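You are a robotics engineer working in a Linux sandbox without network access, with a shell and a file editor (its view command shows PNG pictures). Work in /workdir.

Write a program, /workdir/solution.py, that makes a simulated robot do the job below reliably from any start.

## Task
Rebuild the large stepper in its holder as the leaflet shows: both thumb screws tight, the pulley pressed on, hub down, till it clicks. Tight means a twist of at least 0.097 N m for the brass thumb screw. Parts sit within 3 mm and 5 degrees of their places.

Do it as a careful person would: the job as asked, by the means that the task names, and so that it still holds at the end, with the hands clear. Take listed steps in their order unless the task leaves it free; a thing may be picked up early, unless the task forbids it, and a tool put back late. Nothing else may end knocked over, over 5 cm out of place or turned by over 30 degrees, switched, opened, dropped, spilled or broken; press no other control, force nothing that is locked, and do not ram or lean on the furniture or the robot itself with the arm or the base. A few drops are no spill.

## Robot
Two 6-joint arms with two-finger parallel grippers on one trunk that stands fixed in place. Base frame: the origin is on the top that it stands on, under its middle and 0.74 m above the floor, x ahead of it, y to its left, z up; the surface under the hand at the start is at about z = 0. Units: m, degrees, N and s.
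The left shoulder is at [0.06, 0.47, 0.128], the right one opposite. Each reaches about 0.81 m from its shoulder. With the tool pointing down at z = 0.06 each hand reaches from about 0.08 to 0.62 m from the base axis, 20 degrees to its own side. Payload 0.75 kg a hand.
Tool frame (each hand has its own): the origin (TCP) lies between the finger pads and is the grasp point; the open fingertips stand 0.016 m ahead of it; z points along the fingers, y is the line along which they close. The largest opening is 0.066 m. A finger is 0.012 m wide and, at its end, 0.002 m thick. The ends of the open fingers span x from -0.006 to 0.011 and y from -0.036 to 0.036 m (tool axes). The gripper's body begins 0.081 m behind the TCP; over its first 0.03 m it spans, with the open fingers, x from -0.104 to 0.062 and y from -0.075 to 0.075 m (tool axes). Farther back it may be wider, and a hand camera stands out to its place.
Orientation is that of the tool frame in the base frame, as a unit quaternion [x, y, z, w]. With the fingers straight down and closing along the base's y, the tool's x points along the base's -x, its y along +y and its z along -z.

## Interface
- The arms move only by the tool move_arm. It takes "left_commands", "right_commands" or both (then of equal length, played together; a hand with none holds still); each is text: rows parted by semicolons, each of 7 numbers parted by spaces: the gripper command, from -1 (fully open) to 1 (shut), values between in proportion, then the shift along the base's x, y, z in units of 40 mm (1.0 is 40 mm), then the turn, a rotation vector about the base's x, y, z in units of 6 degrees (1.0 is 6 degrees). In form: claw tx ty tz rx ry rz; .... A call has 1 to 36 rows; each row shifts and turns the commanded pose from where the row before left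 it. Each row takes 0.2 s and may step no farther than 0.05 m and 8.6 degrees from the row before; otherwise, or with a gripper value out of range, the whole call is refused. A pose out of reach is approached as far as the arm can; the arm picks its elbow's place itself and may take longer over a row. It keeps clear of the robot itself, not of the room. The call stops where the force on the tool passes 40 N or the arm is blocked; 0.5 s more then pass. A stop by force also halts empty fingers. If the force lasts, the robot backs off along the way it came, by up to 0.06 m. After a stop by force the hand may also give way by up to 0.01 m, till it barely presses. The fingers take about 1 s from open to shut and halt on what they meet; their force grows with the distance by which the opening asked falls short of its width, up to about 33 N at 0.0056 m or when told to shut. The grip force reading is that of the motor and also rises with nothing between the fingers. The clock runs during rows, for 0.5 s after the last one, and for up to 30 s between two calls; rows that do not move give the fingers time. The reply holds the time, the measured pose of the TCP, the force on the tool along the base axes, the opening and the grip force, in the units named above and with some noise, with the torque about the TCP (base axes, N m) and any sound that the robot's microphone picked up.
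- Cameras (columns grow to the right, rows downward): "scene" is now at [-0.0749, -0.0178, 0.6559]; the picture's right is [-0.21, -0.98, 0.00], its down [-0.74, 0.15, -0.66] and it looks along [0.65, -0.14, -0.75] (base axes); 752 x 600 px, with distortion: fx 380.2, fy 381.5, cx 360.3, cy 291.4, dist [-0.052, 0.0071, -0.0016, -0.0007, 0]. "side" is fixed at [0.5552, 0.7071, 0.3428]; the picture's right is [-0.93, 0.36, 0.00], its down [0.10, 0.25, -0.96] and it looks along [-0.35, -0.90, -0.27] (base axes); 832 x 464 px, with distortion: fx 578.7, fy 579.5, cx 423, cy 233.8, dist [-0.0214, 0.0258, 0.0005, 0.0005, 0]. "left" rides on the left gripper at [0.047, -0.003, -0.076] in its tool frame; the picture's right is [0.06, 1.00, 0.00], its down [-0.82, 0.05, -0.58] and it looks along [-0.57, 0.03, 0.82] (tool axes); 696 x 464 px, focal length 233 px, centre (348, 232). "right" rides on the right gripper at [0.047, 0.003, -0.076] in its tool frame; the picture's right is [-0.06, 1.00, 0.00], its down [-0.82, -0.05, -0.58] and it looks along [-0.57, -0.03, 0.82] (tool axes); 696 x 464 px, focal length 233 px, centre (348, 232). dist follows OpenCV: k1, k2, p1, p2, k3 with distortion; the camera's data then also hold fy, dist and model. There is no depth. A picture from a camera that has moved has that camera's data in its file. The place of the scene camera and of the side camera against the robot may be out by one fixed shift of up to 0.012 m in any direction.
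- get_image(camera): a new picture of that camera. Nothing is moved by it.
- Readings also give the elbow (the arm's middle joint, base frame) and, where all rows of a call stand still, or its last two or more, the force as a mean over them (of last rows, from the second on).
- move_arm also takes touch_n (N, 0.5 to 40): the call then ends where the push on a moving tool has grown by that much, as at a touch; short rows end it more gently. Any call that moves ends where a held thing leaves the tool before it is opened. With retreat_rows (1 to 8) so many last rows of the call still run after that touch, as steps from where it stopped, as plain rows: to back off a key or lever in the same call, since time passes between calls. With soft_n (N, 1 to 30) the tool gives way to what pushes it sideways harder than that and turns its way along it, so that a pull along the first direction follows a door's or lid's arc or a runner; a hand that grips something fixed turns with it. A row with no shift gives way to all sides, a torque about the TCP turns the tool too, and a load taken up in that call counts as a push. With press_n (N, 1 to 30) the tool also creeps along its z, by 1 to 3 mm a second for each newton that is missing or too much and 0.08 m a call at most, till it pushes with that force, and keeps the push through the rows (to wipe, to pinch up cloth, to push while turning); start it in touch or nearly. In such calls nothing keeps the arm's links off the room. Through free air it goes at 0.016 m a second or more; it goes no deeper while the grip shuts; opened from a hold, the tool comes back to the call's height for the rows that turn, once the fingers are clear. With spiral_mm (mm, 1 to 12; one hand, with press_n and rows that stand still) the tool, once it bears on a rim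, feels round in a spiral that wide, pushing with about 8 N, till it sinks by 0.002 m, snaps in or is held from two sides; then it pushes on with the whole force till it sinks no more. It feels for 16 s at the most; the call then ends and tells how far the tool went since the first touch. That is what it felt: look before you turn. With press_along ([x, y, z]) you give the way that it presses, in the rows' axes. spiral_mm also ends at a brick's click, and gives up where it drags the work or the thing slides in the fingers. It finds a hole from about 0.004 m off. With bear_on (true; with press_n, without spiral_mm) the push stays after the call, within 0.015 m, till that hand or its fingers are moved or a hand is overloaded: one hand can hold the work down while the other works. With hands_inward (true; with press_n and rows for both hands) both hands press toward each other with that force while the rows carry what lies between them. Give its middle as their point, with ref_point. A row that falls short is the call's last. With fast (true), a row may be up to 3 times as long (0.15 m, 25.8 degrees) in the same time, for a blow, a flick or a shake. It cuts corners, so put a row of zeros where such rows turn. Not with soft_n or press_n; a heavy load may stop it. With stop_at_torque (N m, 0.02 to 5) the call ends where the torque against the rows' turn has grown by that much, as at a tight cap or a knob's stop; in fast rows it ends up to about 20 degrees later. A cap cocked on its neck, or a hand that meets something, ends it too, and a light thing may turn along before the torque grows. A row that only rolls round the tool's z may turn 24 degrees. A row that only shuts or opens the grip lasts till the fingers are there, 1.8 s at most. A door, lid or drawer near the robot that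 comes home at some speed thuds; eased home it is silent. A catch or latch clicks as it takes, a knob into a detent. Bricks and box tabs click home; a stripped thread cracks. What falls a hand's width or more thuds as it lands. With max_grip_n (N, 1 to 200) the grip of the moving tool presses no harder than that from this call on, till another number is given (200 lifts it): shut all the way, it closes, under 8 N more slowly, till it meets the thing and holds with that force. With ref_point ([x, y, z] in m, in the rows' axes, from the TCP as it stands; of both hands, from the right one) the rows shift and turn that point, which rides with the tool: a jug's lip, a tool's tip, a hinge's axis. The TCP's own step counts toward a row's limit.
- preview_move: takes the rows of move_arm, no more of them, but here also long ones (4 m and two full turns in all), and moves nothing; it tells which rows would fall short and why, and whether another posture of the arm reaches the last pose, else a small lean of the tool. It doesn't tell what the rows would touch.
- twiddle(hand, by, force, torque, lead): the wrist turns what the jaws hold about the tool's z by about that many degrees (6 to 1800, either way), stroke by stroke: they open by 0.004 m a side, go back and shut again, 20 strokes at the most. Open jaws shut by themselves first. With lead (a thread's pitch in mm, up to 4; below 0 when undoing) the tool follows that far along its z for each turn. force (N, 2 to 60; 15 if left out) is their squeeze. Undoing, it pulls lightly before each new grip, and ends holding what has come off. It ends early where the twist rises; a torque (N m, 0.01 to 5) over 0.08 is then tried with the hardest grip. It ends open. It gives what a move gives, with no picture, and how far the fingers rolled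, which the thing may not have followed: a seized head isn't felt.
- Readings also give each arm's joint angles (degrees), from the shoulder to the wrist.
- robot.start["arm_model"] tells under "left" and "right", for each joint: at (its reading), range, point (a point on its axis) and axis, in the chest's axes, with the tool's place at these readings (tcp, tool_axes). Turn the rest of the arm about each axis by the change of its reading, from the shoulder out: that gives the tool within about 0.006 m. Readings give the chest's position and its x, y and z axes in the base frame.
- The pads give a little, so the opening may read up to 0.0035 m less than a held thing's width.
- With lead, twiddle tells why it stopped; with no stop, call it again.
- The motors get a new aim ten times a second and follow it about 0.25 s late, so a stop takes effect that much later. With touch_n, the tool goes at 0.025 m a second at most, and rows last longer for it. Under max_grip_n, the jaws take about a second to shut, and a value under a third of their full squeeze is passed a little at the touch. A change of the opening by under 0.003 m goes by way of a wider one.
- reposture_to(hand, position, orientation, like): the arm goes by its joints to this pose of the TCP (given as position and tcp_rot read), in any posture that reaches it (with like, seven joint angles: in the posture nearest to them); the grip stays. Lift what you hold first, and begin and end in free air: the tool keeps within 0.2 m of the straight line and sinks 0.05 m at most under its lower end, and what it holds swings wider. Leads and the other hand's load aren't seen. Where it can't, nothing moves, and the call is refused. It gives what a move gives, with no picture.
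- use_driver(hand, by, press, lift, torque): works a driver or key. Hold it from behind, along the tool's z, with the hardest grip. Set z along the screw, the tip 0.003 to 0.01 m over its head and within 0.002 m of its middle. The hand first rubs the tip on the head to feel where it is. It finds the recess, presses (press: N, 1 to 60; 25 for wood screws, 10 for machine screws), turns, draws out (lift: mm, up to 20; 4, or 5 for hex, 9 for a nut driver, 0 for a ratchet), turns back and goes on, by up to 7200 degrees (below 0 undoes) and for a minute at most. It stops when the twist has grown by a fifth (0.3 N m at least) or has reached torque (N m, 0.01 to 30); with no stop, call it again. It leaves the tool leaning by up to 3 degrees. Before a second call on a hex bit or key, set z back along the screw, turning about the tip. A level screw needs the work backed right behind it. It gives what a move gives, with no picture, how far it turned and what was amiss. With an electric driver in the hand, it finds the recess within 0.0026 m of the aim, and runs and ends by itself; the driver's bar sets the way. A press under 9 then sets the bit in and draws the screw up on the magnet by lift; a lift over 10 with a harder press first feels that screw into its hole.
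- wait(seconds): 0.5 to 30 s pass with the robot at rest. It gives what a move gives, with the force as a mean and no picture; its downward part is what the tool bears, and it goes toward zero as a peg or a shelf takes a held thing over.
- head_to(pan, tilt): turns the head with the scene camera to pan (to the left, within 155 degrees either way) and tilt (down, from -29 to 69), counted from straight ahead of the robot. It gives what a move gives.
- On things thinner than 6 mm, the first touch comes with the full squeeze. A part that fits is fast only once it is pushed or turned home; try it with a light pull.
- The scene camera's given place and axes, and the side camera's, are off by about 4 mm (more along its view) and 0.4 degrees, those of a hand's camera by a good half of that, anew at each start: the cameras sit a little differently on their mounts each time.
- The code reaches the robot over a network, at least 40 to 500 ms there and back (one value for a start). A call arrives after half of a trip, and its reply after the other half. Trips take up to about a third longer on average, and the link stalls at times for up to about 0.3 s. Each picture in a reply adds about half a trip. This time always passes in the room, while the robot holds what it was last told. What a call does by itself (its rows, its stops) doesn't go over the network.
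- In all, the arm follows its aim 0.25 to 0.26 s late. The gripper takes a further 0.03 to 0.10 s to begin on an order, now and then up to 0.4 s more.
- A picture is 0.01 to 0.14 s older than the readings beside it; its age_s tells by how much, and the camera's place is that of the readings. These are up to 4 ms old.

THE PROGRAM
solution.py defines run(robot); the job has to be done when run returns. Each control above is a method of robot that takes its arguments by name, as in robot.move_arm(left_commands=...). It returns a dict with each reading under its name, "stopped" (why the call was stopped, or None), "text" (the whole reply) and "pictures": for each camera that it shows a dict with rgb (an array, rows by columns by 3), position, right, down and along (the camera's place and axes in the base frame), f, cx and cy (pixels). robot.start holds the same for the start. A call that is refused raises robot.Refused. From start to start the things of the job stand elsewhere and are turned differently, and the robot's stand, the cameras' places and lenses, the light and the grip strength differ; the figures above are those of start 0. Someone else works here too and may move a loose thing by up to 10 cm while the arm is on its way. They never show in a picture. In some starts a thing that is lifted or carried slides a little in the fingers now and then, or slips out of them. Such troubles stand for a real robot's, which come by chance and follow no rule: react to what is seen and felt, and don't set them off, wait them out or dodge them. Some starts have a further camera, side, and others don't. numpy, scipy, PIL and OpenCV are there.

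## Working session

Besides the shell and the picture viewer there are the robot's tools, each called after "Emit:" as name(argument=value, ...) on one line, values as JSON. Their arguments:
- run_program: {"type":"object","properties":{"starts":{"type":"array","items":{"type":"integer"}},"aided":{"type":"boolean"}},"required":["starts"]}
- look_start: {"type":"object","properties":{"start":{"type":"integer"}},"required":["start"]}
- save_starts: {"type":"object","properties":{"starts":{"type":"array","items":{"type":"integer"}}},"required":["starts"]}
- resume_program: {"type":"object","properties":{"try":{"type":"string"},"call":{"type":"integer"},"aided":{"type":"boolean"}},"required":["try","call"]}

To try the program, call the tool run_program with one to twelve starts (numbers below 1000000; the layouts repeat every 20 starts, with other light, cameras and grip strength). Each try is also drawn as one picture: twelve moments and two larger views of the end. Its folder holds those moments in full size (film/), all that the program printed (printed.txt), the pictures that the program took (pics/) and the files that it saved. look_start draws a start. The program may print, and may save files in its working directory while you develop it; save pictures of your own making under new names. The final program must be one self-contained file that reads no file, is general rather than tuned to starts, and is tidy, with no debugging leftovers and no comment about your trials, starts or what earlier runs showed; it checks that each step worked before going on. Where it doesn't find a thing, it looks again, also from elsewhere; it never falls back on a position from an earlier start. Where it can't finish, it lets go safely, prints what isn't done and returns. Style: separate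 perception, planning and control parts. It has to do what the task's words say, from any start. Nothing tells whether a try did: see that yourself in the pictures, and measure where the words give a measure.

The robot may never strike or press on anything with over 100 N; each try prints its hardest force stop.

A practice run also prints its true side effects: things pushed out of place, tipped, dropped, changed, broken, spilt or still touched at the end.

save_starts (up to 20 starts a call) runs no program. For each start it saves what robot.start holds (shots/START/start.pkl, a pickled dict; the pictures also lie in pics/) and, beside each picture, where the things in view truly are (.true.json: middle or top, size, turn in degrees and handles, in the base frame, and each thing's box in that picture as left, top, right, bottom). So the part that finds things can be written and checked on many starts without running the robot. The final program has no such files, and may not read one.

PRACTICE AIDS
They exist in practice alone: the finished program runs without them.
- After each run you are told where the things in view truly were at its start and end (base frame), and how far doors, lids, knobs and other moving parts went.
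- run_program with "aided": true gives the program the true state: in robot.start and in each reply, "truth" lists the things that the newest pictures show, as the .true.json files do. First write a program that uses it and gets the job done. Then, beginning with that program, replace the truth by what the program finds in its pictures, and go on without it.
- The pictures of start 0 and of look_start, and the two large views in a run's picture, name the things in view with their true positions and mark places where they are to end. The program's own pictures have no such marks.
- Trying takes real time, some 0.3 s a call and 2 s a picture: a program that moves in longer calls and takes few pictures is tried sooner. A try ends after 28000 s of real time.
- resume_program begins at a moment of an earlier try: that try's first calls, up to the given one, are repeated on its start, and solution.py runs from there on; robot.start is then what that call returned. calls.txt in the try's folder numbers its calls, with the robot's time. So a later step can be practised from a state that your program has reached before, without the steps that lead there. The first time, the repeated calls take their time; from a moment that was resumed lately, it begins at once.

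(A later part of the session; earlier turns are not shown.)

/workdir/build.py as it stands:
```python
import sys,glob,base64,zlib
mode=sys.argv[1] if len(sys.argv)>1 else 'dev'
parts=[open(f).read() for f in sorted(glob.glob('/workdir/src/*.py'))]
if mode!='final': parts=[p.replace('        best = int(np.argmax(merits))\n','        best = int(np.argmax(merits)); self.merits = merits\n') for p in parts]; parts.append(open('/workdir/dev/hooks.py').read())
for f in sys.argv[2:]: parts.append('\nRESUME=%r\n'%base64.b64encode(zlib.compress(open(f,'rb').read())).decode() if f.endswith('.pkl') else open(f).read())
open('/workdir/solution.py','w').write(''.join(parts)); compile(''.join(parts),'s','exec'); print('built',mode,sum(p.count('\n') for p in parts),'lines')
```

```bash
cd /workdir && ls && python build.py final && wc solution.py && awk '{ if (length($0)>135) print FILENAME": "FNR": "length($0) }' solution.py
```

```text
build.py
dev
final_031.py
pics
runs
shots
solution.py
src
src_023
src_025
src_030
src_031
start0
trace.txt
v
built final 2442 lines
  2442  15126 124447 solution.py
```

```bash
cd /workdir && diff final_031.py solution.py | head -400
```

```text
729a730
>         self.doubts = 0             # how often it wasn't where it seemed, since it was last taken up or let go
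764c765
<         self.parent, self.tries = parent, 0
---
>         self.parent, self.tries, self.doubts = parent, 0, 0
1034a1036,1042
>     def miscoloured(self, view, hand, thing, T):
>         """Whether a part would be in plain view at T, in the camera's frame, and yet its paints don't show there."""
>         camera, middle = hand.camera().T, thing.kind.middle(T)[None]
>         hidden = any(shape.hides(carry(inverse(place), middle), inverse(place)[:3, 3], margin)[0]
>                      for shape, place, margin in self.screens(hand, thing))
>         return not hidden and Chart(view, camera).coat(thing.kind, camera @ T) < 0.3
> 
1043a1052,1053
>         if (thing.strayed or thing.doubts) and self.miscoloured(view, hand, thing, fit.T):
>             return False
1337a1348,1349
> SHANK = [(height, 5) for height in (10, 25, 40, 55)]            # mm; where else a lying screw can be taken
> ENDS = {ROTOR: (ROTOR_LENGTH, 7), PULLEY: (PULLEY.height, 3)}   # mm; see end_grip
1381,1384c1393,1396
< def waist_grip(kind, heading, tilt):
<     """Takes a part round its middle, however it lies."""
<     pad = np.array([PAD_MIDDLE, 0, FINGERTIP - np.clip(min(kind.girth, kind.height) / 5, 3, 6)])
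<     return Grip(pose(Z * kind.waist * MM) @ tool_pose(heading, tilt) @ pose(-pad * MM), Z * kind.waist * MM, kind.girth * MM)
---
> def waist_grip(kind, heading, tilt, waist, girth):
>     """Takes a part across its axis, however it lies, at the height waist where it is girth wide."""
>     pad = np.array([PAD_MIDDLE, 0, FINGERTIP - np.clip(min(girth, kind.height) / 5, 3, 6)])
>     return Grip(pose(Z * waist * MM) @ tool_pose(heading, tilt) @ pose(-pad * MM), Z * waist * MM, girth * MM)
1387,1390c1399,1403
< def end_grip(heading, side):
<     """Takes a lying rotor by its bearings' outer faces, which stay free when it has rolled against something."""
<     middle, pad = Z * ROTOR_LENGTH / 2 * MM, np.array([PAD_MIDDLE, 0, FINGERTIP + 7])
<     return Grip(pose(middle) @ tool_pose(heading, np.pi / 2) @ turn(Z * side * np.pi / 2) @ pose(-pad * MM), middle, ROTOR_LENGTH * MM)
---
> def end_grip(heading, side, length, short):
>     """Takes a lying round part by its end faces, which stay free when it has rolled against something.
>     The fingertips stop short of its axis."""
>     middle, pad = Z * length / 2 * MM, np.array([PAD_MIDDLE, 0, FINGERTIP + short])
>     return Grip(pose(middle) @ tool_pose(heading, np.pi / 2) @ turn(Z * side * np.pi / 2) @ pose(-pad * MM), middle, length * MM)
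1407,1409c1420,1423
<     found = [waist_grip(kind, heading, tilt * DEG) for heading in headings for tilt in range(-180, 180, 5)]
<     if kind is ROTOR:
<         found += [end_grip(heading * DEG, side) for heading in range(0, 360, 10) for side in (1, -1)]
---
>     waists = [(kind.waist, kind.girth)] + SHANK * (kind is SCREW)
>     found = [waist_grip(kind, heading, tilt * DEG, *waist) for waist in waists for heading in headings for tilt in range(-180, 180, 5)]
>     if kind in ENDS:
>         found += [end_grip(heading * DEG, side, *ENDS[kind]) for heading in range(0, 360, 10) for side in (1, -1)]
1434c1448,1449
<         """How far the points keep from everything, up to the distance that matters."""
---
>         """How far the points keep from everything, up to the distance that matters.
>         The leaflet is only seen from afar, so the gap to it counts half."""
1439c1454
<         return min(gaps + [matters, self.leaflet.clearance(points).min()])
---
>         return min(gaps + [matters, self.leaflet.clearance(points).min() / 2])
1494,1495c1509,1512
<         plans = [Plan(pose_cost(hand, T @ grip.T, overhang(self.kind.shape, T, T @ grip.T) + 0.03, self.obstacles,
<                                 grip.approach_opening), hand, grip) for hand in self.hands for grip in options]
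---
>         def cost(hand, grip):
>             rise, lever = overhang(self.kind.shape, T, T @ grip.T) + 0.03, abs(grip.touch[2] / MM - self.kind.waist)
>             return pose_cost(hand, T @ grip.T, rise, self.obstacles, grip.approach_opening) + lever / 20
>         plans = [Plan(cost(hand, grip), hand, grip) for hand in self.hands for grip in options]
1513,1514c1530,1532
<         options = [grip for grip in grips(self.kind, T) if slant(grip.T) < STEEPEST] if is_upright(T) or self.kind is SCREW else []
<         return cheapest(map(total, self.takings(T, options)))
---
>         options = grips(self.kind, T) if is_upright(T) or self.kind is SCREW else []
>         from_above = [grip for grip in options if slant(grip.T) < STEEPEST and grip.width == self.kind.width * MM]
>         return cheapest(map(total, self.takings(T, from_above)))
1806a1825
>     EMPTY = 1.5 * MM        # shut fingers that are closer than this hold nothing
1819c1838
<         self.in_work = None     # the part last reached for
---
>         self.in_work = None     # the part to look at again after a trouble
1861,1863c1880,1882
<     def obstacles(self, but=None):
<         bodies = [(carry(thing.T, corners), 0.0 if thing.identified else 4 * MM)
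<                   for thing in self.things if thing.found and thing is not but and not thing.held for corners in thing.shape.skin]
---
>     def obstacles(self, but=()):
>         bodies = [(carry(thing.T, corners), 0.0 if thing.identified else 4 * MM) for thing in self.things
>                   if thing.found and thing not in but and not thing.held for corners in thing.shape.skin]
1867,1868c1886,1887
<     def planner(self, thing):
<         return Planner(self.hands, thing.kind, self.seat(thing), self.obstacles(but=thing), self.survey.places)
---
>     def planner(self, thing, without=None):
>         return Planner(self.hands, thing.kind, self.seat(thing), self.obstacles(but=(thing, without)), self.survey.places)
1962c1981,1982
<         if not self.over_motor(thing):
---
>         thing.doubts += 1
>         if not self.over_motor(thing) or thing.doubts > 3:
2019c2039
<         if hand.opening < 3 * MM:
---
>         if hand.opening < self.EMPTY:
2076,2077c2096,2104
<     def shift(self, thing):
<         """Moves a part to a better place on the table, and stands it up if that can be done."""
---
>     def blocker(self, thing):
>         """The loose neighbour without which a part could be taken, or None."""
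>         apart = lambda other: np.linalg.norm(other.middle - thing.middle)
>         near = [other for other in self.things[1:] if other is not thing and other.found and other.parent is None
>                 and other.shape is not SLEEVED_SCREW and apart(other) < 0.15]
>         return next((other for other in sorted(near, key=apart) if self.planner(thing, other).relay(thing.T)), None)
> 
>     def shift(self, thing, make_room=True):
>         """Moves a part to a better place on the table, and stands it up if that can be done. Or moves what blocks it."""
2080a2108,2109
>             if plan is None and make_room and (neighbour := self.blocker(thing)):
>                 return self.shift(neighbour, make_room=False)
2081a2111
>                 self.in_work = thing
2092c2122
<                 if hand.opening < 3 * MM:
---
>                 if hand.opening < self.EMPTY:
2115c2145
<     RUN_DOWN = 2240 * DEG       # takes a screw that rests on its thread just down to the cap
---
>     RUN_DOWN = 2200 * DEG       # takes a screw that rests on its thread just down to the cap
2307c2337
<         plan = plan_twist(self.hands, screw, self.obstacles(but=screw))
---
>         plan = plan_twist(self.hands, screw, self.obstacles(but=[screw]))
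```

```bash
cd /workdir && python -m pyflakes solution.py 2>&1 | head; python -c "import ast,sys; ast.parse(open('solution.py').read()); print('ok')"; grep -nE "open\(|pickle|truth|imwrite|np\.save|np\.load|os\.|start ?[0-9]|run ?0[0-9]|TODO|debug" solution.py | head -20; grep -n "^import\|^from" solution.py; grep -n "print(" solution.py
```

```text
python3.13: No module named pyflakes
ok
1:import functools
2:import itertools
3:from collections import Counter
4:from dataclasses import dataclass, field
6:import cv2
7:import numpy as np
8:from scipy.spatial import ConvexHull, cKDTree
9:from scipy.spatial.transform import Rotation
2409:            print("Trouble:", trouble)
2435:            print(f"Not done: {method.__name__} the {thing.kind.name}.")
2438:                print(f"A thumb screw is down, but its twist read only {twist:.3f} N m.")
```

Emit:
run_program(starts=[812,813,814,815,816,817,818,819,820,827,830,831])

```text
start 812: the program ran to its end; ended at 639 s after 482 calls; force stops 0; side effects: none; picture: runs/038_start812/film.png
truly, at the start (base frame, m): motor holder middle [0.373, 0.05, 0.009], turned -89.0 degrees; rear end cap middle [0.369, 0.178, 0.018], turned -96.0 degrees; wound stator middle [0.454, 0.26, 0.029], turned -100.0 degrees; toothed rotor middle [0.491, 0.06, 0.043], turned -116.0 degrees; front end cap middle [0.243, -0.195, 0.017], turned 35.0 degrees; brass thumb screw middle [0.419, -0.191, 0.049], turned -95.0 degrees; brass thumb screw middle [0.359, -0.186, 0.049], turned -95.0 degrees; blue belt pulley middle [0.273, 0.06, 0.009], turned 160.0 degrees; large stepper parts board middle [0.404, 0.23, 0.005], turned -93.0 degrees; large stepper parts board middle [0.359, -0.134, 0.022], turned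 -95.0 degrees; large stepper leaflet middle [0.63, 0.05, 0.133], turned -90.0 degrees; orange t-shirt middle [0.353, 0.592, 0.048], its own corners (two of the hem, then the upper outer ends) [[0.447, 0.601, 0.008], [0.343, 0.573, 0.006], [0.434, 0.721, 0.016], [0.422, 0.533, 0.005]], the middle of its top edge [0.243, 0.625, 0.009], 12% lying open
truly, at the end (base frame, m): motor holder middle [0.373, 0.05, 0.009], turned -89.0 degrees; rear end cap middle [0.37, 0.05, 0.021], turned -90.0 degrees; wound stator middle [0.374, 0.05, 0.048], turned -90.0 degrees; toothed rotor middle [0.373, 0.05, 0.064], turned -132.0 degrees; front end cap middle [0.374, 0.05, 0.076], turned 89.0 degrees; brass thumb screw middle [0.395, 0.028, 0.061], turned -149.0 degrees; brass thumb screw middle [0.352, 0.072, 0.061], turned -99.0 degrees; blue belt pulley middle [0.373, 0.05, 0.097], turned 131.0 degrees; large stepper parts board middle [0.404, 0.23, 0.005], turned -93.0 degrees; large stepper parts board middle [0.358, -0.135, 0.022], turned -95.0 degrees; orange t-shirt middle [0.353, 0.592, 0.048], its own corners (two of the hem, then the upper outer ends) [[0.447, 0.601, 0.008], [0.343, 0.573, 0.006], [0.434, 0.721, 0.016], [0.422, 0.533, 0.005]], the middle of its top edge [0.243, 0.625, 0.009], 12% lying open; white laundry basket middle [0.455, 0.615, 0.043], turned -90.0 degrees; large stepper leaflet middle [0.63, 0.05, 0.133], turned -90.0 degrees; green t-shirt middle [0.561, 0.621, 0.05], its own corners (two of the hem, then the upper outer ends) [[0.463, 0.664, 0.006], [0.495, 0.645, 0.005], [0.464, 0.581, 0.034], [0.465, 0.596, 0.008]], the middle of its top edge [0.62, 0.6, 0.082], 13% lying open

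start 813: the program ran to its end; ended at 678 s after 448 calls; force stops 0; side effects: none; picture: runs/038_start813/film.png
truly, at the start (base frame, m): motor holder middle [0.308, 0.057, 0.009], turned -175.0 degrees; rear end cap middle [0.379, 0.171, 0.018], turned -105.0 degrees; wound stator middle [0.431, 0.308, 0.027], turned -6.0 degrees; toothed rotor middle [0.492, 0.213, 0.043], turned -121.0 degrees; front end cap middle [0.394, -0.275, 0.01], turned -42.0 degrees; brass thumb screw middle [0.42, -0.182, 0.049], turned -90.0 degrees; brass thumb screw middle [0.36, -0.182, 0.049], turned -90.0 degrees; blue belt pulley middle [0.141, 0.083, 0.009], turned 26.0 degrees; large stepper parts board middle [0.337, 0.225, 0.005], turned -92.0 degrees; large stepper parts board middle [0.355, -0.13, 0.022], turned -90.0 degrees; large stepper leaflet middle [0.63, 0.05, 0.133], turned -90.0 degrees; orange t-shirt middle [0.353, 0.592, 0.048], its own corners (two of the hem, then the upper outer ends) [[0.447, 0.601, 0.008], [0.343, 0.573, 0.006], [0.434, 0.721, 0.016], [0.422, 0.533, 0.005]], the middle of its top edge [0.243, 0.625, 0.009], 12% lying open
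truly, at the end (base frame, m): motor holder middle [0.308, 0.057, 0.009], turned -175.0 degrees; rear end cap middle [0.308, 0.061, 0.021], turned -175.0 degrees; wound stator middle [0.308, 0.057, 0.048], turned 5.0 degrees; toothed rotor middle [0.308, 0.058, 0.064], turned -175.0 degrees; front end cap middle [0.308, 0.057, 0.076], turned 5.0 degrees; brass thumb screw middle [0.327, 0.081, 0.061], turned -137.0 degrees; brass thumb screw middle [0.288, 0.034, 0.061], turned -117.0 degrees; blue belt pulley middle [0.308, 0.058, 0.097], turned 1.0 degrees; large stepper parts board middle [0.337, 0.225, 0.005], turned -92.0 degrees; large stepper parts board middle [0.355, -0.131, 0.022], turned -90.0 degrees; orange t-shirt middle [0.353, 0.592, 0.048], its own corners (two of the hem, then the upper outer ends) [[0.447, 0.601, 0.008], [0.343, 0.573, 0.006], [0.434, 0.721, 0.016], [0.422, 0.533, 0.005]], the middle of its top edge [0.243, 0.625, 0.009], 12% lying open; white laundry basket middle [0.455, 0.615, 0.043], turned -90.0 degrees; large stepper leaflet middle [0.63, 0.05, 0.133], turned -90.0 degrees; green t-shirt middle [0.561, 0.621, 0.05], its own corners (two of the hem, then the upper outer ends) [[0.463, 0.664, 0.006], [0.495, 0.645, 0.005], [0.464, 0.581, 0.034], [0.465, 0.596, 0.008]], the middle of its top edge [0.62, 0.6, 0.082], 13% lying open

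start 814: the program ran to its end; ended at 796 s after 463 calls; force stops 0; side effects: none; picture: runs/038_start814/film.png
truly, at the start (base frame, m): motor holder middle [0.34, 0.045, 0.009], turned -94.0 degrees; rear end cap middle [0.225, 0.244, 0.018], turned -113.0 degrees; wound stator middle [0.376, 0.176, 0.029], turned -173.0 degrees; toothed rotor middle [0.369, -0.063, 0.052], turned -51.0 degrees; front end cap middle [0.141, 0.011, 0.01], turned -3.0 degrees; brass thumb screw middle [0.366, -0.18, 0.049], turned -85.0 degrees; brass thumb screw middle [0.306, -0.185, 0.049], turned -85.0 degrees; blue belt pulley middle [0.271, -0.219, 0.018], turned 132.0 degrees; large stepper parts board middle [0.318, 0.24, 0.005], turned -95.0 degrees; large stepper leaflet middle [0.577, 0.057, 0.133], turned -88.0 degrees; large stepper parts board middle [0.297, -0.134, 0.022], turned -85.0 degrees; orange t-shirt middle [0.303, 0.592, 0.048], its own corners (two of the hem, then the upper outer ends) [[0.397, 0.601, 0.008], [0.293, 0.573, 0.006], [0.384, 0.721, 0.016], [0.372, 0.533, 0.005]], the middle of its top edge [0.193, 0.625, 0.009], 12% lying open
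truly, at the end (base frame, m): motor holder middle [0.34, 0.046, 0.009], turned -94.0 degrees; rear end cap middle [0.336, 0.046, 0.021], turned -95.0 degrees; wound stator middle [0.34, 0.046, 0.048], turned 85.0 degrees; toothed rotor middle [0.34, 0.046, 0.064], turned -52.0 degrees; front end cap middle [0.34, 0.046, 0.076], turned -95.0 degrees; brass thumb screw middle [0.32, 0.069, 0.061], turned -101.0 degrees; brass thumb screw middle [0.359, 0.022, 0.061], turned -95.0 degrees; blue belt pulley middle [0.34, 0.046, 0.097], turned 171.0 degrees; large stepper parts board middle [0.318, 0.24, 0.005], turned -95.0 degrees; large stepper parts board middle [0.297, -0.133, 0.022], turned -85.0 degrees; orange t-shirt middle [0.303, 0.592, 0.048], its own corners (two of the hem, then the upper outer ends) [[0.397, 0.601, 0.008], [0.293, 0.573, 0.006], [0.384, 0.721, 0.016], [0.372, 0.533, 0.005]], the middle of its top edge [0.193, 0.625, 0.009], 12% lying open; large stepper leaflet middle [0.577, 0.057, 0.133], turned -88.0 degrees; white laundry basket middle [0.405, 0.615, 0.043], turned -90.0 degrees; green t-shirt middle [0.511, 0.621, 0.05], its own corners (two of the hem, then the upper outer ends) [[0.413, 0.664, 0.006], [0.445, 0.645, 0.005], [0.414, 0.581, 0.034], [0.415, 0.596, 0.008]], the middle of its top edge [0.57, 0.6, 0.082], 13% lying open

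start 815: the program ran to its end; ended at 755 s after 488 calls; force stops 0; side effects: none; picture: runs/038_start815/film.png
truly, at the start (base frame, m): motor holder middle [0.228, 0.035, 0.009], turned 12.0 degrees; rear end cap middle [0.351, 0.317, 0.017], turned 152.0 degrees; wound stator middle [0.383, 0.161, 0.029], turned -59.0 degrees; toothed rotor middle [0.244, -0.158, 0.052], turned 96.0 degrees; front end cap middle [0.409, 0.047, 0.01], turned 134.0 degrees; brass thumb screw middle [0.384, -0.187, 0.049], turned -78.0 degrees; brass thumb screw middle [0.326, -0.2, 0.049], turned -78.0 degrees; blue belt pulley middle [0.216, 0.137, 0.009], turned 163.0 degrees; large stepper parts board middle [0.313, 0.23, 0.005], turned -97.0 degrees; large stepper leaflet middle [0.58, 0.05, 0.133], turned -90.0 degrees; large stepper parts board middle [0.309, -0.151, 0.022], turned -78.0 degrees
truly, at the end (base frame, m): motor holder middle [0.228, 0.035, 0.009], turned 12.0 degrees; rear end cap middle [0.229, 0.032, 0.021], turned 11.0 degrees; wound stator middle [0.228, 0.035, 0.048], turned -169.0 degrees; toothed rotor middle [0.228, 0.035, 0.064], turned 105.0 degrees; front end cap middle [0.228, 0.035, 0.076], turned -169.0 degrees; brass thumb screw middle [0.211, 0.01, 0.061], turned -97.0 degrees; brass thumb screw middle [0.245, 0.06, 0.061], turned -94.0 degrees; blue belt pulley middle [0.228, 0.035, 0.097], turned 173.0 degrees; large stepper parts board middle [0.313, 0.23, 0.005], turned -97.0 degrees; large stepper parts board middle [0.309, -0.151, 0.022], turned -78.0 degrees; orange t-shirt middle [0.303, 0.592, 0.048], its own corners (two of the hem, then the upper outer ends) [[0.397, 0.601, 0.008], [0.293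, 0.573, 0.006], [0.384, 0.721, 0.016], [0.372, 0.533, 0.005]], the middle of its top edge [0.193, 0.625, 0.009], 12% lying open; large stepper leaflet middle [0.58, 0.05, 0.133], turned -90.0 degrees; white laundry basket middle [0.405, 0.615, 0.043], turned -90.0 degrees; green t-shirt middle [0.511, 0.621, 0.05], its own corners (two of the hem, then the upper outer ends) [[0.413, 0.664, 0.006], [0.445, 0.645, 0.005], [0.414, 0.581, 0.034], [0.415, 0.596, 0.008]], the middle of its top edge [0.57, 0.6, 0.082], 13% lying open
Trouble: the left arm was stopped: stopped in row 19 (left hand): the held thing left the tool; the commanded pose is now the measured one

start 816: the program ran to its end; ended at 685 s after 454 calls; force stops 0; side effects: none; picture: runs/038_start816/film.png
truly, at the start (base frame, m): motor holder middle [0.403, 0.047, 0.009], turned -105.0 degrees; rear end cap middle [0.278, 0.248, 0.018], turned 91.0 degrees; wound stator middle [0.277, 0.093, 0.02], turned -93.0 degrees; toothed rotor middle [0.412, -0.288, 0.043], turned -85.0 degrees; front end cap middle [0.19, 0.075, 0.01], turned -136.0 degrees; brass thumb screw middle [0.42, -0.182, 0.049], turned -90.0 degrees; brass thumb screw middle [0.36, -0.182, 0.049], turned -90.0 degrees; blue belt pulley middle [0.499, 0.063, 0.009], turned 172.0 degrees; large stepper parts board middle [0.355, -0.13, 0.022], turned -90.0 degrees; large stepper parts board middle [0.363, 0.231, 0.005], turned -87.0 degrees; large stepper leaflet middle [0.625, 0.017, 0.133], turned -90.0 degrees; orange t-shirt middle [0.353, 0.592, 0.048], its own corners (two of the hem, then the upper outer ends) [[0.447, 0.601, 0.008], [0.343, 0.573, 0.006], [0.434, 0.721, 0.016], [0.422,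 0.533, 0.005]], the middle of its top edge [0.243, 0.625, 0.009], 12% lying open
truly, at the end (base frame, m): motor holder middle [0.403, 0.046, 0.009], turned -105.0 degrees; rear end cap middle [0.4, 0.047, 0.021], turned -106.0 degrees; wound stator middle [0.403, 0.046, 0.048], turned -105.0 degrees; toothed rotor middle [0.403, 0.046, 0.064], turned -24.0 degrees; front end cap middle [0.403, 0.046, 0.076], turned -105.0 degrees; brass thumb screw middle [0.388, 0.072, 0.061], turned -167.0 degrees; brass thumb screw middle [0.418, 0.019, 0.061], turned -115.0 degrees; blue belt pulley middle [0.403, 0.046, 0.097], turned -157.0 degrees; large stepper parts board middle [0.363, 0.231, 0.005], turned -87.0 degrees; large stepper parts board middle [0.355, -0.131, 0.022], turned -90.0 degrees; orange t-shirt middle [0.353, 0.592, 0.048], its own corners (two of the hem, then the upper outer ends) [[0.447, 0.601, 0.008], [0.343, 0.573, 0.006], [0.434, 0.721, 0.016], [0.422, 0.533, 0.005]], the middle of its top edge [0.243, 0.625, 0.009], 12% lying open; white laundry basket middle [0.455, 0.615, 0.043], turned -90.0 degrees; large stepper leaflet middle [0.625, 0.017, 0.133], turned -90.0 degrees; green t-shirt middle [0.561, 0.621, 0.05], its own corners (two of the hem, then the upper outer ends) [[0.463, 0.664, 0.006], [0.495, 0.645, 0.005], [0.464, 0.581, 0.034], [0.465, 0.596, 0.008]], the middle of its top edge [0.62, 0.6, 0.082], 13% lying open
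Trouble: the left arm was stopped: stopped in row 2 (left hand): the held thing left the tool; the commanded pose is now the measured one

start 817: the program ran to its end; ended at 821 s after 493 calls; force stops 0; side effects: none; picture: runs/038_start817/film.png
truly, at the start (base frame, m): motor holder middle [0.447, 0.048, 0.009], turned -102.0 degrees; rear end cap middle [0.171, 0.258, 0.009], turned 175.0 degrees; wound stator middle [0.415, 0.289, 0.029], turned 52.0 degrees; toothed rotor middle [0.299, 0.063, 0.043], turned 6.0 degrees; front end cap middle [0.224, 0.109, 0.01], turned 94.0 degrees; brass thumb screw middle [0.42, -0.182, 0.049], turned -90.0 degrees; brass thumb screw middle [0.36, -0.182, 0.049], turned -90.0 degrees; blue belt pulley middle [0.241, -0.287, 0.009], turned -160.0 degrees; large stepper parts board middle [0.355, -0.13, 0.022], turned -90.0 degrees; large stepper parts board middle [0.384, 0.235, 0.005], turned -84.0 degrees; large stepper leaflet middle [0.632, 0.041, 0.133], turned -90.0 degrees
truly, at the end (base frame, m): motor holder middle [0.447, 0.048, 0.009], turned -102.0 degrees; rear end cap middle [0.444, 0.049, 0.021], turned -102.0 degrees; wound stator middle [0.447, 0.049, 0.048], turned 78.0 degrees; toothed rotor middle [0.447, 0.049, 0.064], turned 21.0 degrees; front end cap middle [0.447, 0.049, 0.076], turned 78.0 degrees; brass thumb screw middle [0.431, 0.074, 0.061], turned -58.0 degrees; brass thumb screw middle [0.464, 0.023, 0.061], turned -93.0 degrees; blue belt pulley middle [0.447, 0.049, 0.097], turned -82.0 degrees; large stepper parts board middle [0.384, 0.235, 0.005], turned -84.0 degrees; large stepper parts board middle [0.355, -0.131, 0.022], turned -90.0 degrees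; orange t-shirt middle [0.353, 0.593, 0.048], its own corners (two of the hem, then the upper outer ends) [[0.447, 0.601, 0.008], [0.342, 0.573, 0.006], [0.433, 0.722, 0.016], [0.422, 0.533, 0.005]], the middle of its top edge [0.242, 0.625, 0.009], 12% lying open; white laundry basket middle [0.455, 0.615, 0.043], turned -90.0 degrees; large stepper leaflet middle [0.632, 0.041, 0.133], turned -90.0 degrees
Trouble: the front end cap isn't where it should be

start 818: the program ran to its end; ended at 1097 s after 848 calls; force stops 0; side effects: none; picture: runs/038_start818/film.png
truly, at the start (base frame, m): motor holder middle [0.339, 0.034, 0.009], turned -176.0 degrees; rear end cap middle [0.472, 0.288, 0.018], turned -80.0 degrees; wound stator middle [0.428, 0.178, 0.029], turned 93.0 degrees; toothed rotor middle [0.332, 0.177, 0.052], turned 4.0 degrees; front end cap middle [0.165, -0.091, 0.01], turned 29.0 degrees; brass thumb screw middle [0.429, -0.195, 0.049], turned -91.0 degrees; brass thumb screw middle [0.369, -0.194, 0.049], turned -91.0 degrees; blue belt pulley middle [0.197, -0.21, 0.009], turned -149.0 degrees; large stepper parts board middle [0.365, -0.142, 0.022], turned -91.0 degrees; large stepper parts board middle [0.36, 0.256, 0.005], turned -97.0 degrees; large stepper leaflet middle [0.59, -0.001, 0.133], turned -90.0 degrees
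truly, at the end (base frame, m): motor holder middle [0.339, 0.034, 0.009], turned -176.0 degrees; rear end cap middle [0.339, 0.032, 0.023], turned 4.0 degrees; wound stator middle [0.339, 0.037, 0.049], turned 3.0 degrees; toothed rotor middle [0.339, 0.038, 0.065], turned 7.0 degrees; front end cap middle [0.339, 0.038, 0.077], turned 4.0 degrees; brass thumb screw middle [0.359, 0.06, 0.062], turned -134.0 degrees; brass thumb screw middle [0.319, 0.014, 0.064], turned -126.0 degrees; blue belt pulley middle [0.339, 0.039, 0.099], turned 156.0 degrees; large stepper parts board middle [0.36, 0.256, 0.005], turned -97.0 degrees; large stepper parts board middle [0.364, -0.142, 0.022], turned -92.0 degrees; orange t-shirt middle [0.353, 0.593, 0.048], its own corners (two of the hem, then the upper outer ends) [[0.447, 0.601, 0.008], [0.342, 0.573, 0.006], [0.433, 0.722, 0.016], [0.422, 0.533, 0.005]], the middle of its top edge [0.242, 0.625, 0.009], 12% lying open; white laundry basket middle [0.455, 0.615, 0.043], turned -90.0 degrees; large stepper leaflet middle [0.59, -0.001, 0.133], turned -90.0 degrees; green t-shirt middle [0.561, 0.621, 0.05], its own corners (two of the hem, then the upper outer ends) [[0.463, 0.664, 0.006], [0.495, 0.646, 0.005], [0.464, 0.581, 0.034], [0.465, 0.596, 0.008]], the middle of its top edge [0.62, 0.6, 0.082], 13% lying open
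Trouble: the stator doesn't go in
Trouble: the stator doesn't go in
Trouble: the stator doesn't go in
Trouble: the stator doesn't go in
Trouble: the stator doesn't go in
Trouble: the stator doesn't go in
Trouble: the stator doesn't go in

start 819: the program ran to its end; ended at 893 s after 502 calls; force stops 0; side effects: none; picture: runs/038_start819/film.png
truly, at the start (base frame, m): motor holder middle [0.324, 0.049, 0.009], turned 0.0 degrees; rear end cap middle [0.24, 0.157, 0.016], turned -169.0 degrees; wound stator middle [0.35, 0.202, 0.029], turned -142.0 degrees; toothed rotor middle [0.494, -0.288, 0.016], turned 21.0 degrees; front end cap middle [0.179, -0.243, 0.01], turned 61.0 degrees; brass thumb screw middle [0.42, -0.182, 0.049], turned -90.0 degrees; brass thumb screw middle [0.36, -0.182, 0.049], turned -90.0 degrees; blue belt pulley middle [0.335, -0.048, 0.018], turned 18.0 degrees; large stepper parts board middle [0.344, 0.234, 0.005], turned -82.0 degrees; large stepper parts board middle [0.355, -0.13, 0.022], turned -90.0 degrees; large stepper leaflet middle [0.605, 0.073, 0.133], turned -90.0 degrees
truly, at the end (base frame, m): motor holder middle [0.324, 0.049, 0.009], turned 0.0 degrees; rear end cap middle [0.324, 0.045, 0.021], turned -1.0 degrees; wound stator middle [0.324, 0.049, 0.048], turned 179.0 degrees; toothed rotor middle [0.324, 0.049, 0.064], turned 115.0 degrees; front end cap middle [0.324, 0.049, 0.076], turned -1.0 degrees; brass thumb screw middle [0.346, 0.07, 0.061], turned -92.0 degrees; brass thumb screw middle [0.302, 0.028, 0.061], turned -136.0 degrees; blue belt pulley middle [0.324, 0.049, 0.097], turned 18.0 degrees; large stepper parts board middle [0.344, 0.234, 0.005],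 turned -82.0 degrees; large stepper parts board middle [0.355, -0.131, 0.022], turned -90.0 degrees; orange t-shirt middle [0.353, 0.592, 0.048], its own corners (two of the hem, then the upper outer ends) [[0.447, 0.601, 0.008], [0.343, 0.573, 0.006], [0.434, 0.721, 0.016], [0.422, 0.533, 0.005]], the middle of its top edge [0.243, 0.625, 0.009], 12% lying open; large stepper leaflet middle [0.605, 0.073, 0.133], turned -90.0 degrees; white laundry basket middle [0.455, 0.615, 0.043], turned -90.0 degrees; green t-shirt middle [0.561, 0.621, 0.05], its own corners (two of the hem, then the upper outer ends) [[0.463, 0.664, 0.006], [0.495, 0.645, 0.005], [0.464, 0.581, 0.034], [0.465, 0.596, 0.008]], the middle of its top edge [0.62, 0.6, 0.082], 13% lying open

start 820: the program ran to its end; ended at 901 s after 503 calls; force stops 0; side effects: none; picture: runs/038_start820/film.png
truly, at the start (base frame, m): motor holder middle [0.42, 0.038, 0.009], turned -176.0 degrees; rear end cap middle [0.292, 0.219, 0.018], turned -18.0 degrees; wound stator middle [0.415, 0.257, 0.029], turned 68.0 degrees; toothed rotor middle [0.314, -0.292, 0.016], turned 3.0 degrees; front end cap middle [0.302, 0.048, 0.01], turned -6.0 degrees; brass thumb screw middle [0.423, -0.189, 0.049], turned -87.0 degrees; brass thumb screw middle [0.363, -0.192, 0.049], turned -87.0 degrees; blue belt pulley middle [0.273, -0.02, 0.009], turned -55.0 degrees; large stepper parts board middle [0.356, -0.14, 0.022], turned -87.0 degrees; large stepper parts board middle [0.391, 0.224, 0.005], turned -77.0 degrees; large stepper leaflet middle [0.63, 0.05, 0.133], turned -90.0 degrees
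truly, at the end (base frame, m): motor holder middle [0.42, 0.038, 0.009], turned -176.0 degrees; rear end cap middle [0.419, 0.042, 0.021], turned -176.0 degrees; wound stator middle [0.42, 0.038, 0.048], turned 4.0 degrees; toothed rotor middle [0.42, 0.038, 0.064], turned -157.0 degrees; front end cap middle [0.42, 0.038, 0.076], turned 4.0 degrees; brass thumb screw middle [0.4, 0.015, 0.061], turned -100.0 degrees; brass thumb screw middle [0.44, 0.061, 0.061], turned -176.0 degrees; blue belt pulley middle [0.42, 0.038, 0.097], turned -35.0 degrees; large stepper parts board middle [0.391, 0.224, 0.005], turned -77.0 degrees; large stepper parts board middle [0.355, -0.141, 0.022], turned -88.0 degrees; orange t-shirt middle [0.353, 0.593, 0.048], its own corners (two of the hem, then the upper outer ends) [[0.447, 0.601, 0.008], [0.342, 0.573, 0.006], [0.433, 0.722, 0.016], [0.422, 0.533, 0.005]], the middle of its top edge [0.242, 0.625, 0.009], 12% lying open; white laundry basket middle [0.455, 0.615, 0.043], turned -90.0 degrees; large stepper leaflet middle [0.63, 0.05, 0.133], turned -90.0 degrees
Trouble: the right arm was stopped: stopped in row 7 (right hand): the held thing left the tool; the commanded pose is now the measured one

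start 827: the program ran to its end; ended at 941 s after 556 calls; force stops 0; side effects: none; picture: runs/038_start827/film.png
truly, at the start (base frame, m): motor holder middle [0.44, 0.049, 0.009], turned 79.0 degrees; rear end cap middle [0.268, 0.235, 0.018], turned 133.0 degrees; wound stator middle [0.46, 0.206, 0.027], turned -34.0 degrees; toothed rotor middle [0.261, 0.085, 0.043], turned 3.0 degrees; front end cap middle [0.205, -0.136, 0.01], turned 99.0 degrees; brass thumb screw middle [0.444, -0.215, 0.049], turned -94.0 degrees; brass thumb screw middle [0.384, -0.21, 0.049], turned -94.0 degrees; blue belt pulley middle [0.238, -0.208, 0.009], turned 123.0 degrees; large stepper parts board middle [0.383, -0.158, 0.022], turned -94.0 degrees; large stepper parts board middle [0.349, 0.241, 0.005], turned -99.0 degrees; large stepper leaflet middle [0.623, 0.033, 0.133], turned -91.0 degrees
truly, at the end (base frame, m): motor holder middle [0.44, 0.049, 0.009], turned 79.0 degrees; rear end cap middle [0.444, 0.048, 0.021], turned 79.0 degrees; wound stator middle [0.441, 0.049, 0.048], turned -101.0 degrees; toothed rotor middle [0.441, 0.049, 0.064], turned 5.0 degrees; front end cap middle [0.441, 0.049, 0.076], turned -101.0 degrees; brass thumb screw middle [0.424, 0.074, 0.061], turned -124.0 degrees; brass thumb screw middle [0.458, 0.024, 0.061], turned 161.0 degrees; blue belt pulley middle [0.441, 0.049, 0.097], turned -128.0 degrees; large stepper parts board middle [0.349, 0.241, 0.005], turned -99.0 degrees; large stepper parts board middle [0.383, -0.159, 0.022], turned -94.0 degrees; orange t-shirt middle [0.353, 0.592, 0.048], its own corners (two of the hem, then the upper outer ends) [[0.447, 0.601, 0.008], [0.343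, 0.573, 0.006], [0.434, 0.721, 0.016], [0.422, 0.533, 0.005]], the middle of its top edge [0.243, 0.625, 0.009], 12% lying open; white laundry basket middle [0.455, 0.615, 0.043], turned -90.0 degrees; large stepper leaflet middle [0.623, 0.033, 0.133], turned -91.0 degrees; green t-shirt middle [0.561, 0.621, 0.05], its own corners (two of the hem, then the upper outer ends) [[0.463, 0.664, 0.006], [0.495, 0.645, 0.005], [0.464, 0.581, 0.034], [0.465, 0.596, 0.008]], the middle of its top edge [0.62, 0.6, 0.082], 13% lying open
Trouble: the front end cap isn't where it should be
Trouble: the left arm was stopped: stopped in row 11 (left hand): the held thing left the tool; the commanded pose is now the measured one

start 830: the program ran to its end; ended at 686 s after 489 calls; force stops 0; side effects: none; picture: runs/038_start830/film.png
truly, at the start (base frame, m): motor holder middle [0.269, 0.03, 0.009], turned 2.0 degrees; rear end cap middle [0.199, 0.195, 0.009], turned -149.0 degrees; wound stator middle [0.433, 0.326, 0.029], turned 154.0 degrees; toothed rotor middle [0.179, -0.156, 0.016], turned -90.0 degrees; front end cap middle [0.468, 0.064, 0.01], turned 84.0 degrees; brass thumb screw middle [0.42, -0.183, 0.049], turned -87.0 degrees; brass thumb screw middle [0.36, -0.187, 0.049], turned -87.0 degrees; blue belt pulley middle [0.383, -0.278, 0.009], turned -173.0 degrees; large stepper parts board middle [0.353, -0.135, 0.022], turned -87.0 degrees; large stepper parts board middle [0.351, 0.256, 0.005], turned -78.0 degrees; large stepper leaflet middle [0.627, 0.049, 0.133], turned -88.0 degrees
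truly, at the end (base frame, m): motor holder middle [0.269, 0.03, 0.009], turned 2.0 degrees; rear end cap middle [0.269, 0.026, 0.021], turned 1.0 degrees; wound stator middle [0.269, 0.03, 0.048], turned -179.0 degrees; toothed rotor middle [0.269, 0.029, 0.064], turned 6.0 degrees; front end cap middle [0.27, 0.03, 0.076], turned 1.0 degrees; brass thumb screw middle [0.248, 0.008, 0.061], turned -118.0 degrees; brass thumb screw middle [0.29, 0.051, 0.061], turned -124.0 degrees; blue belt pulley middle [0.269, 0.03, 0.097], turned -127.0 degrees; large stepper parts board middle [0.351, 0.256, 0.005], turned -78.0 degrees; large stepper parts board middle [0.352, -0.136, 0.022], turned -87.0 degrees; orange t-shirt middle [0.353, 0.593, 0.048], its own corners (two of the hem, then the upper outer ends) [[0.447, 0.601, 0.008], [0.342, 0.573, 0.006], [0.433, 0.722, 0.016], [0.422, 0.533, 0.005]], the middle of its top edge [0.242, 0.625, 0.009], 12% lying open; white laundry basket middle [0.455, 0.615, 0.043], turned -90.0 degrees; large stepper leaflet middle [0.627, 0.049, 0.133], turned -88.0 degrees; green t-shirt middle [0.561, 0.621, 0.05], its own corners (two of the hem, then the upper outer ends) [[0.463, 0.664, 0.006], [0.495, 0.646, 0.005], [0.464, 0.581, 0.034], [0.465, 0.596, 0.008]], the middle of its top edge [0.62, 0.6, 0.082], 13% lying open

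start 831: the program ran to its end; ended at 717 s after 519 calls; force stops 0; side effects: none; picture: runs/038_start831/film.png
truly, at the start (base frame, m): motor holder middle [0.36, -0.013, 0.009], turned -88.0 degrees; rear end cap middle [0.186, -0.052, 0.009], turned 84.0 degrees; wound stator middle [0.176, 0.044, 0.02], turned -149.0 degrees; toothed rotor middle [0.367, 0.058, 0.023], turned 21.0 degrees; front end cap middle [0.2, -0.225, 0.019], turned -102.0 degrees; brass thumb screw middle [0.354, -0.252, 0.049], turned -88.0 degrees; brass thumb screw middle [0.294, -0.253, 0.049], turned -88.0 degrees; blue belt pulley middle [0.42, -0.216, 0.009], turned -65.0 degrees; large stepper parts board middle [0.3, 0.183, 0.005], turned -90.0 degrees; large stepper leaflet middle [0.568, 0.028, 0.133], turned -87.0 degrees; large stepper parts board middle [0.287, -0.202, 0.022], turned -88.0 degrees
truly, at the end (base frame, m): motor holder middle [0.36, -0.013, 0.009], turned -88.0 degrees; rear end cap middle [0.357, -0.013, 0.021], turned -89.0 degrees; wound stator middle [0.36, -0.013, 0.048], turned -89.0 degrees; toothed rotor middle [0.36, -0.013, 0.064], turned 102.0 degrees; front end cap middle [0.36, -0.013, 0.076], turned -89.0 degrees; brass thumb screw middle [0.338, 0.008, 0.061], turned 173.0 degrees; brass thumb screw middle [0.382, -0.034, 0.061], turned -117.0 degrees; blue belt pulley middle [0.36, -0.013, 0.097], turned 38.0 degrees; large stepper parts board middle [0.287, -0.202, 0.022], turned -88.0 degrees; large stepper parts board middle [0.3, 0.184, 0.005], turned -90.0 degrees; orange t-shirt middle [0.303, 0.542, 0.048], its own corners (two of the hem, then the upper outer ends) [[0.397, 0.551, 0.008],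 [0.293, 0.523, 0.006], [0.383, 0.671, 0.016], [0.372, 0.483, 0.005]], the middle of its top edge [0.193, 0.575, 0.008], 12% lying open; white laundry basket middle [0.405, 0.565, 0.043], turned -90.0 degrees; green t-shirt middle [0.511, 0.571, 0.05], its own corners (two of the hem, then the upper outer ends) [[0.413, 0.614, 0.006], [0.445, 0.595, 0.005], [0.414, 0.531, 0.034], [0.415, 0.546, 0.008]], the middle of its top edge [0.57, 0.55, 0.082], 13% lying open; large stepper leaflet middle [0.568, 0.028, 0.133], turned -87.0 degrees
Trouble: the pulley isn't where it should be
```

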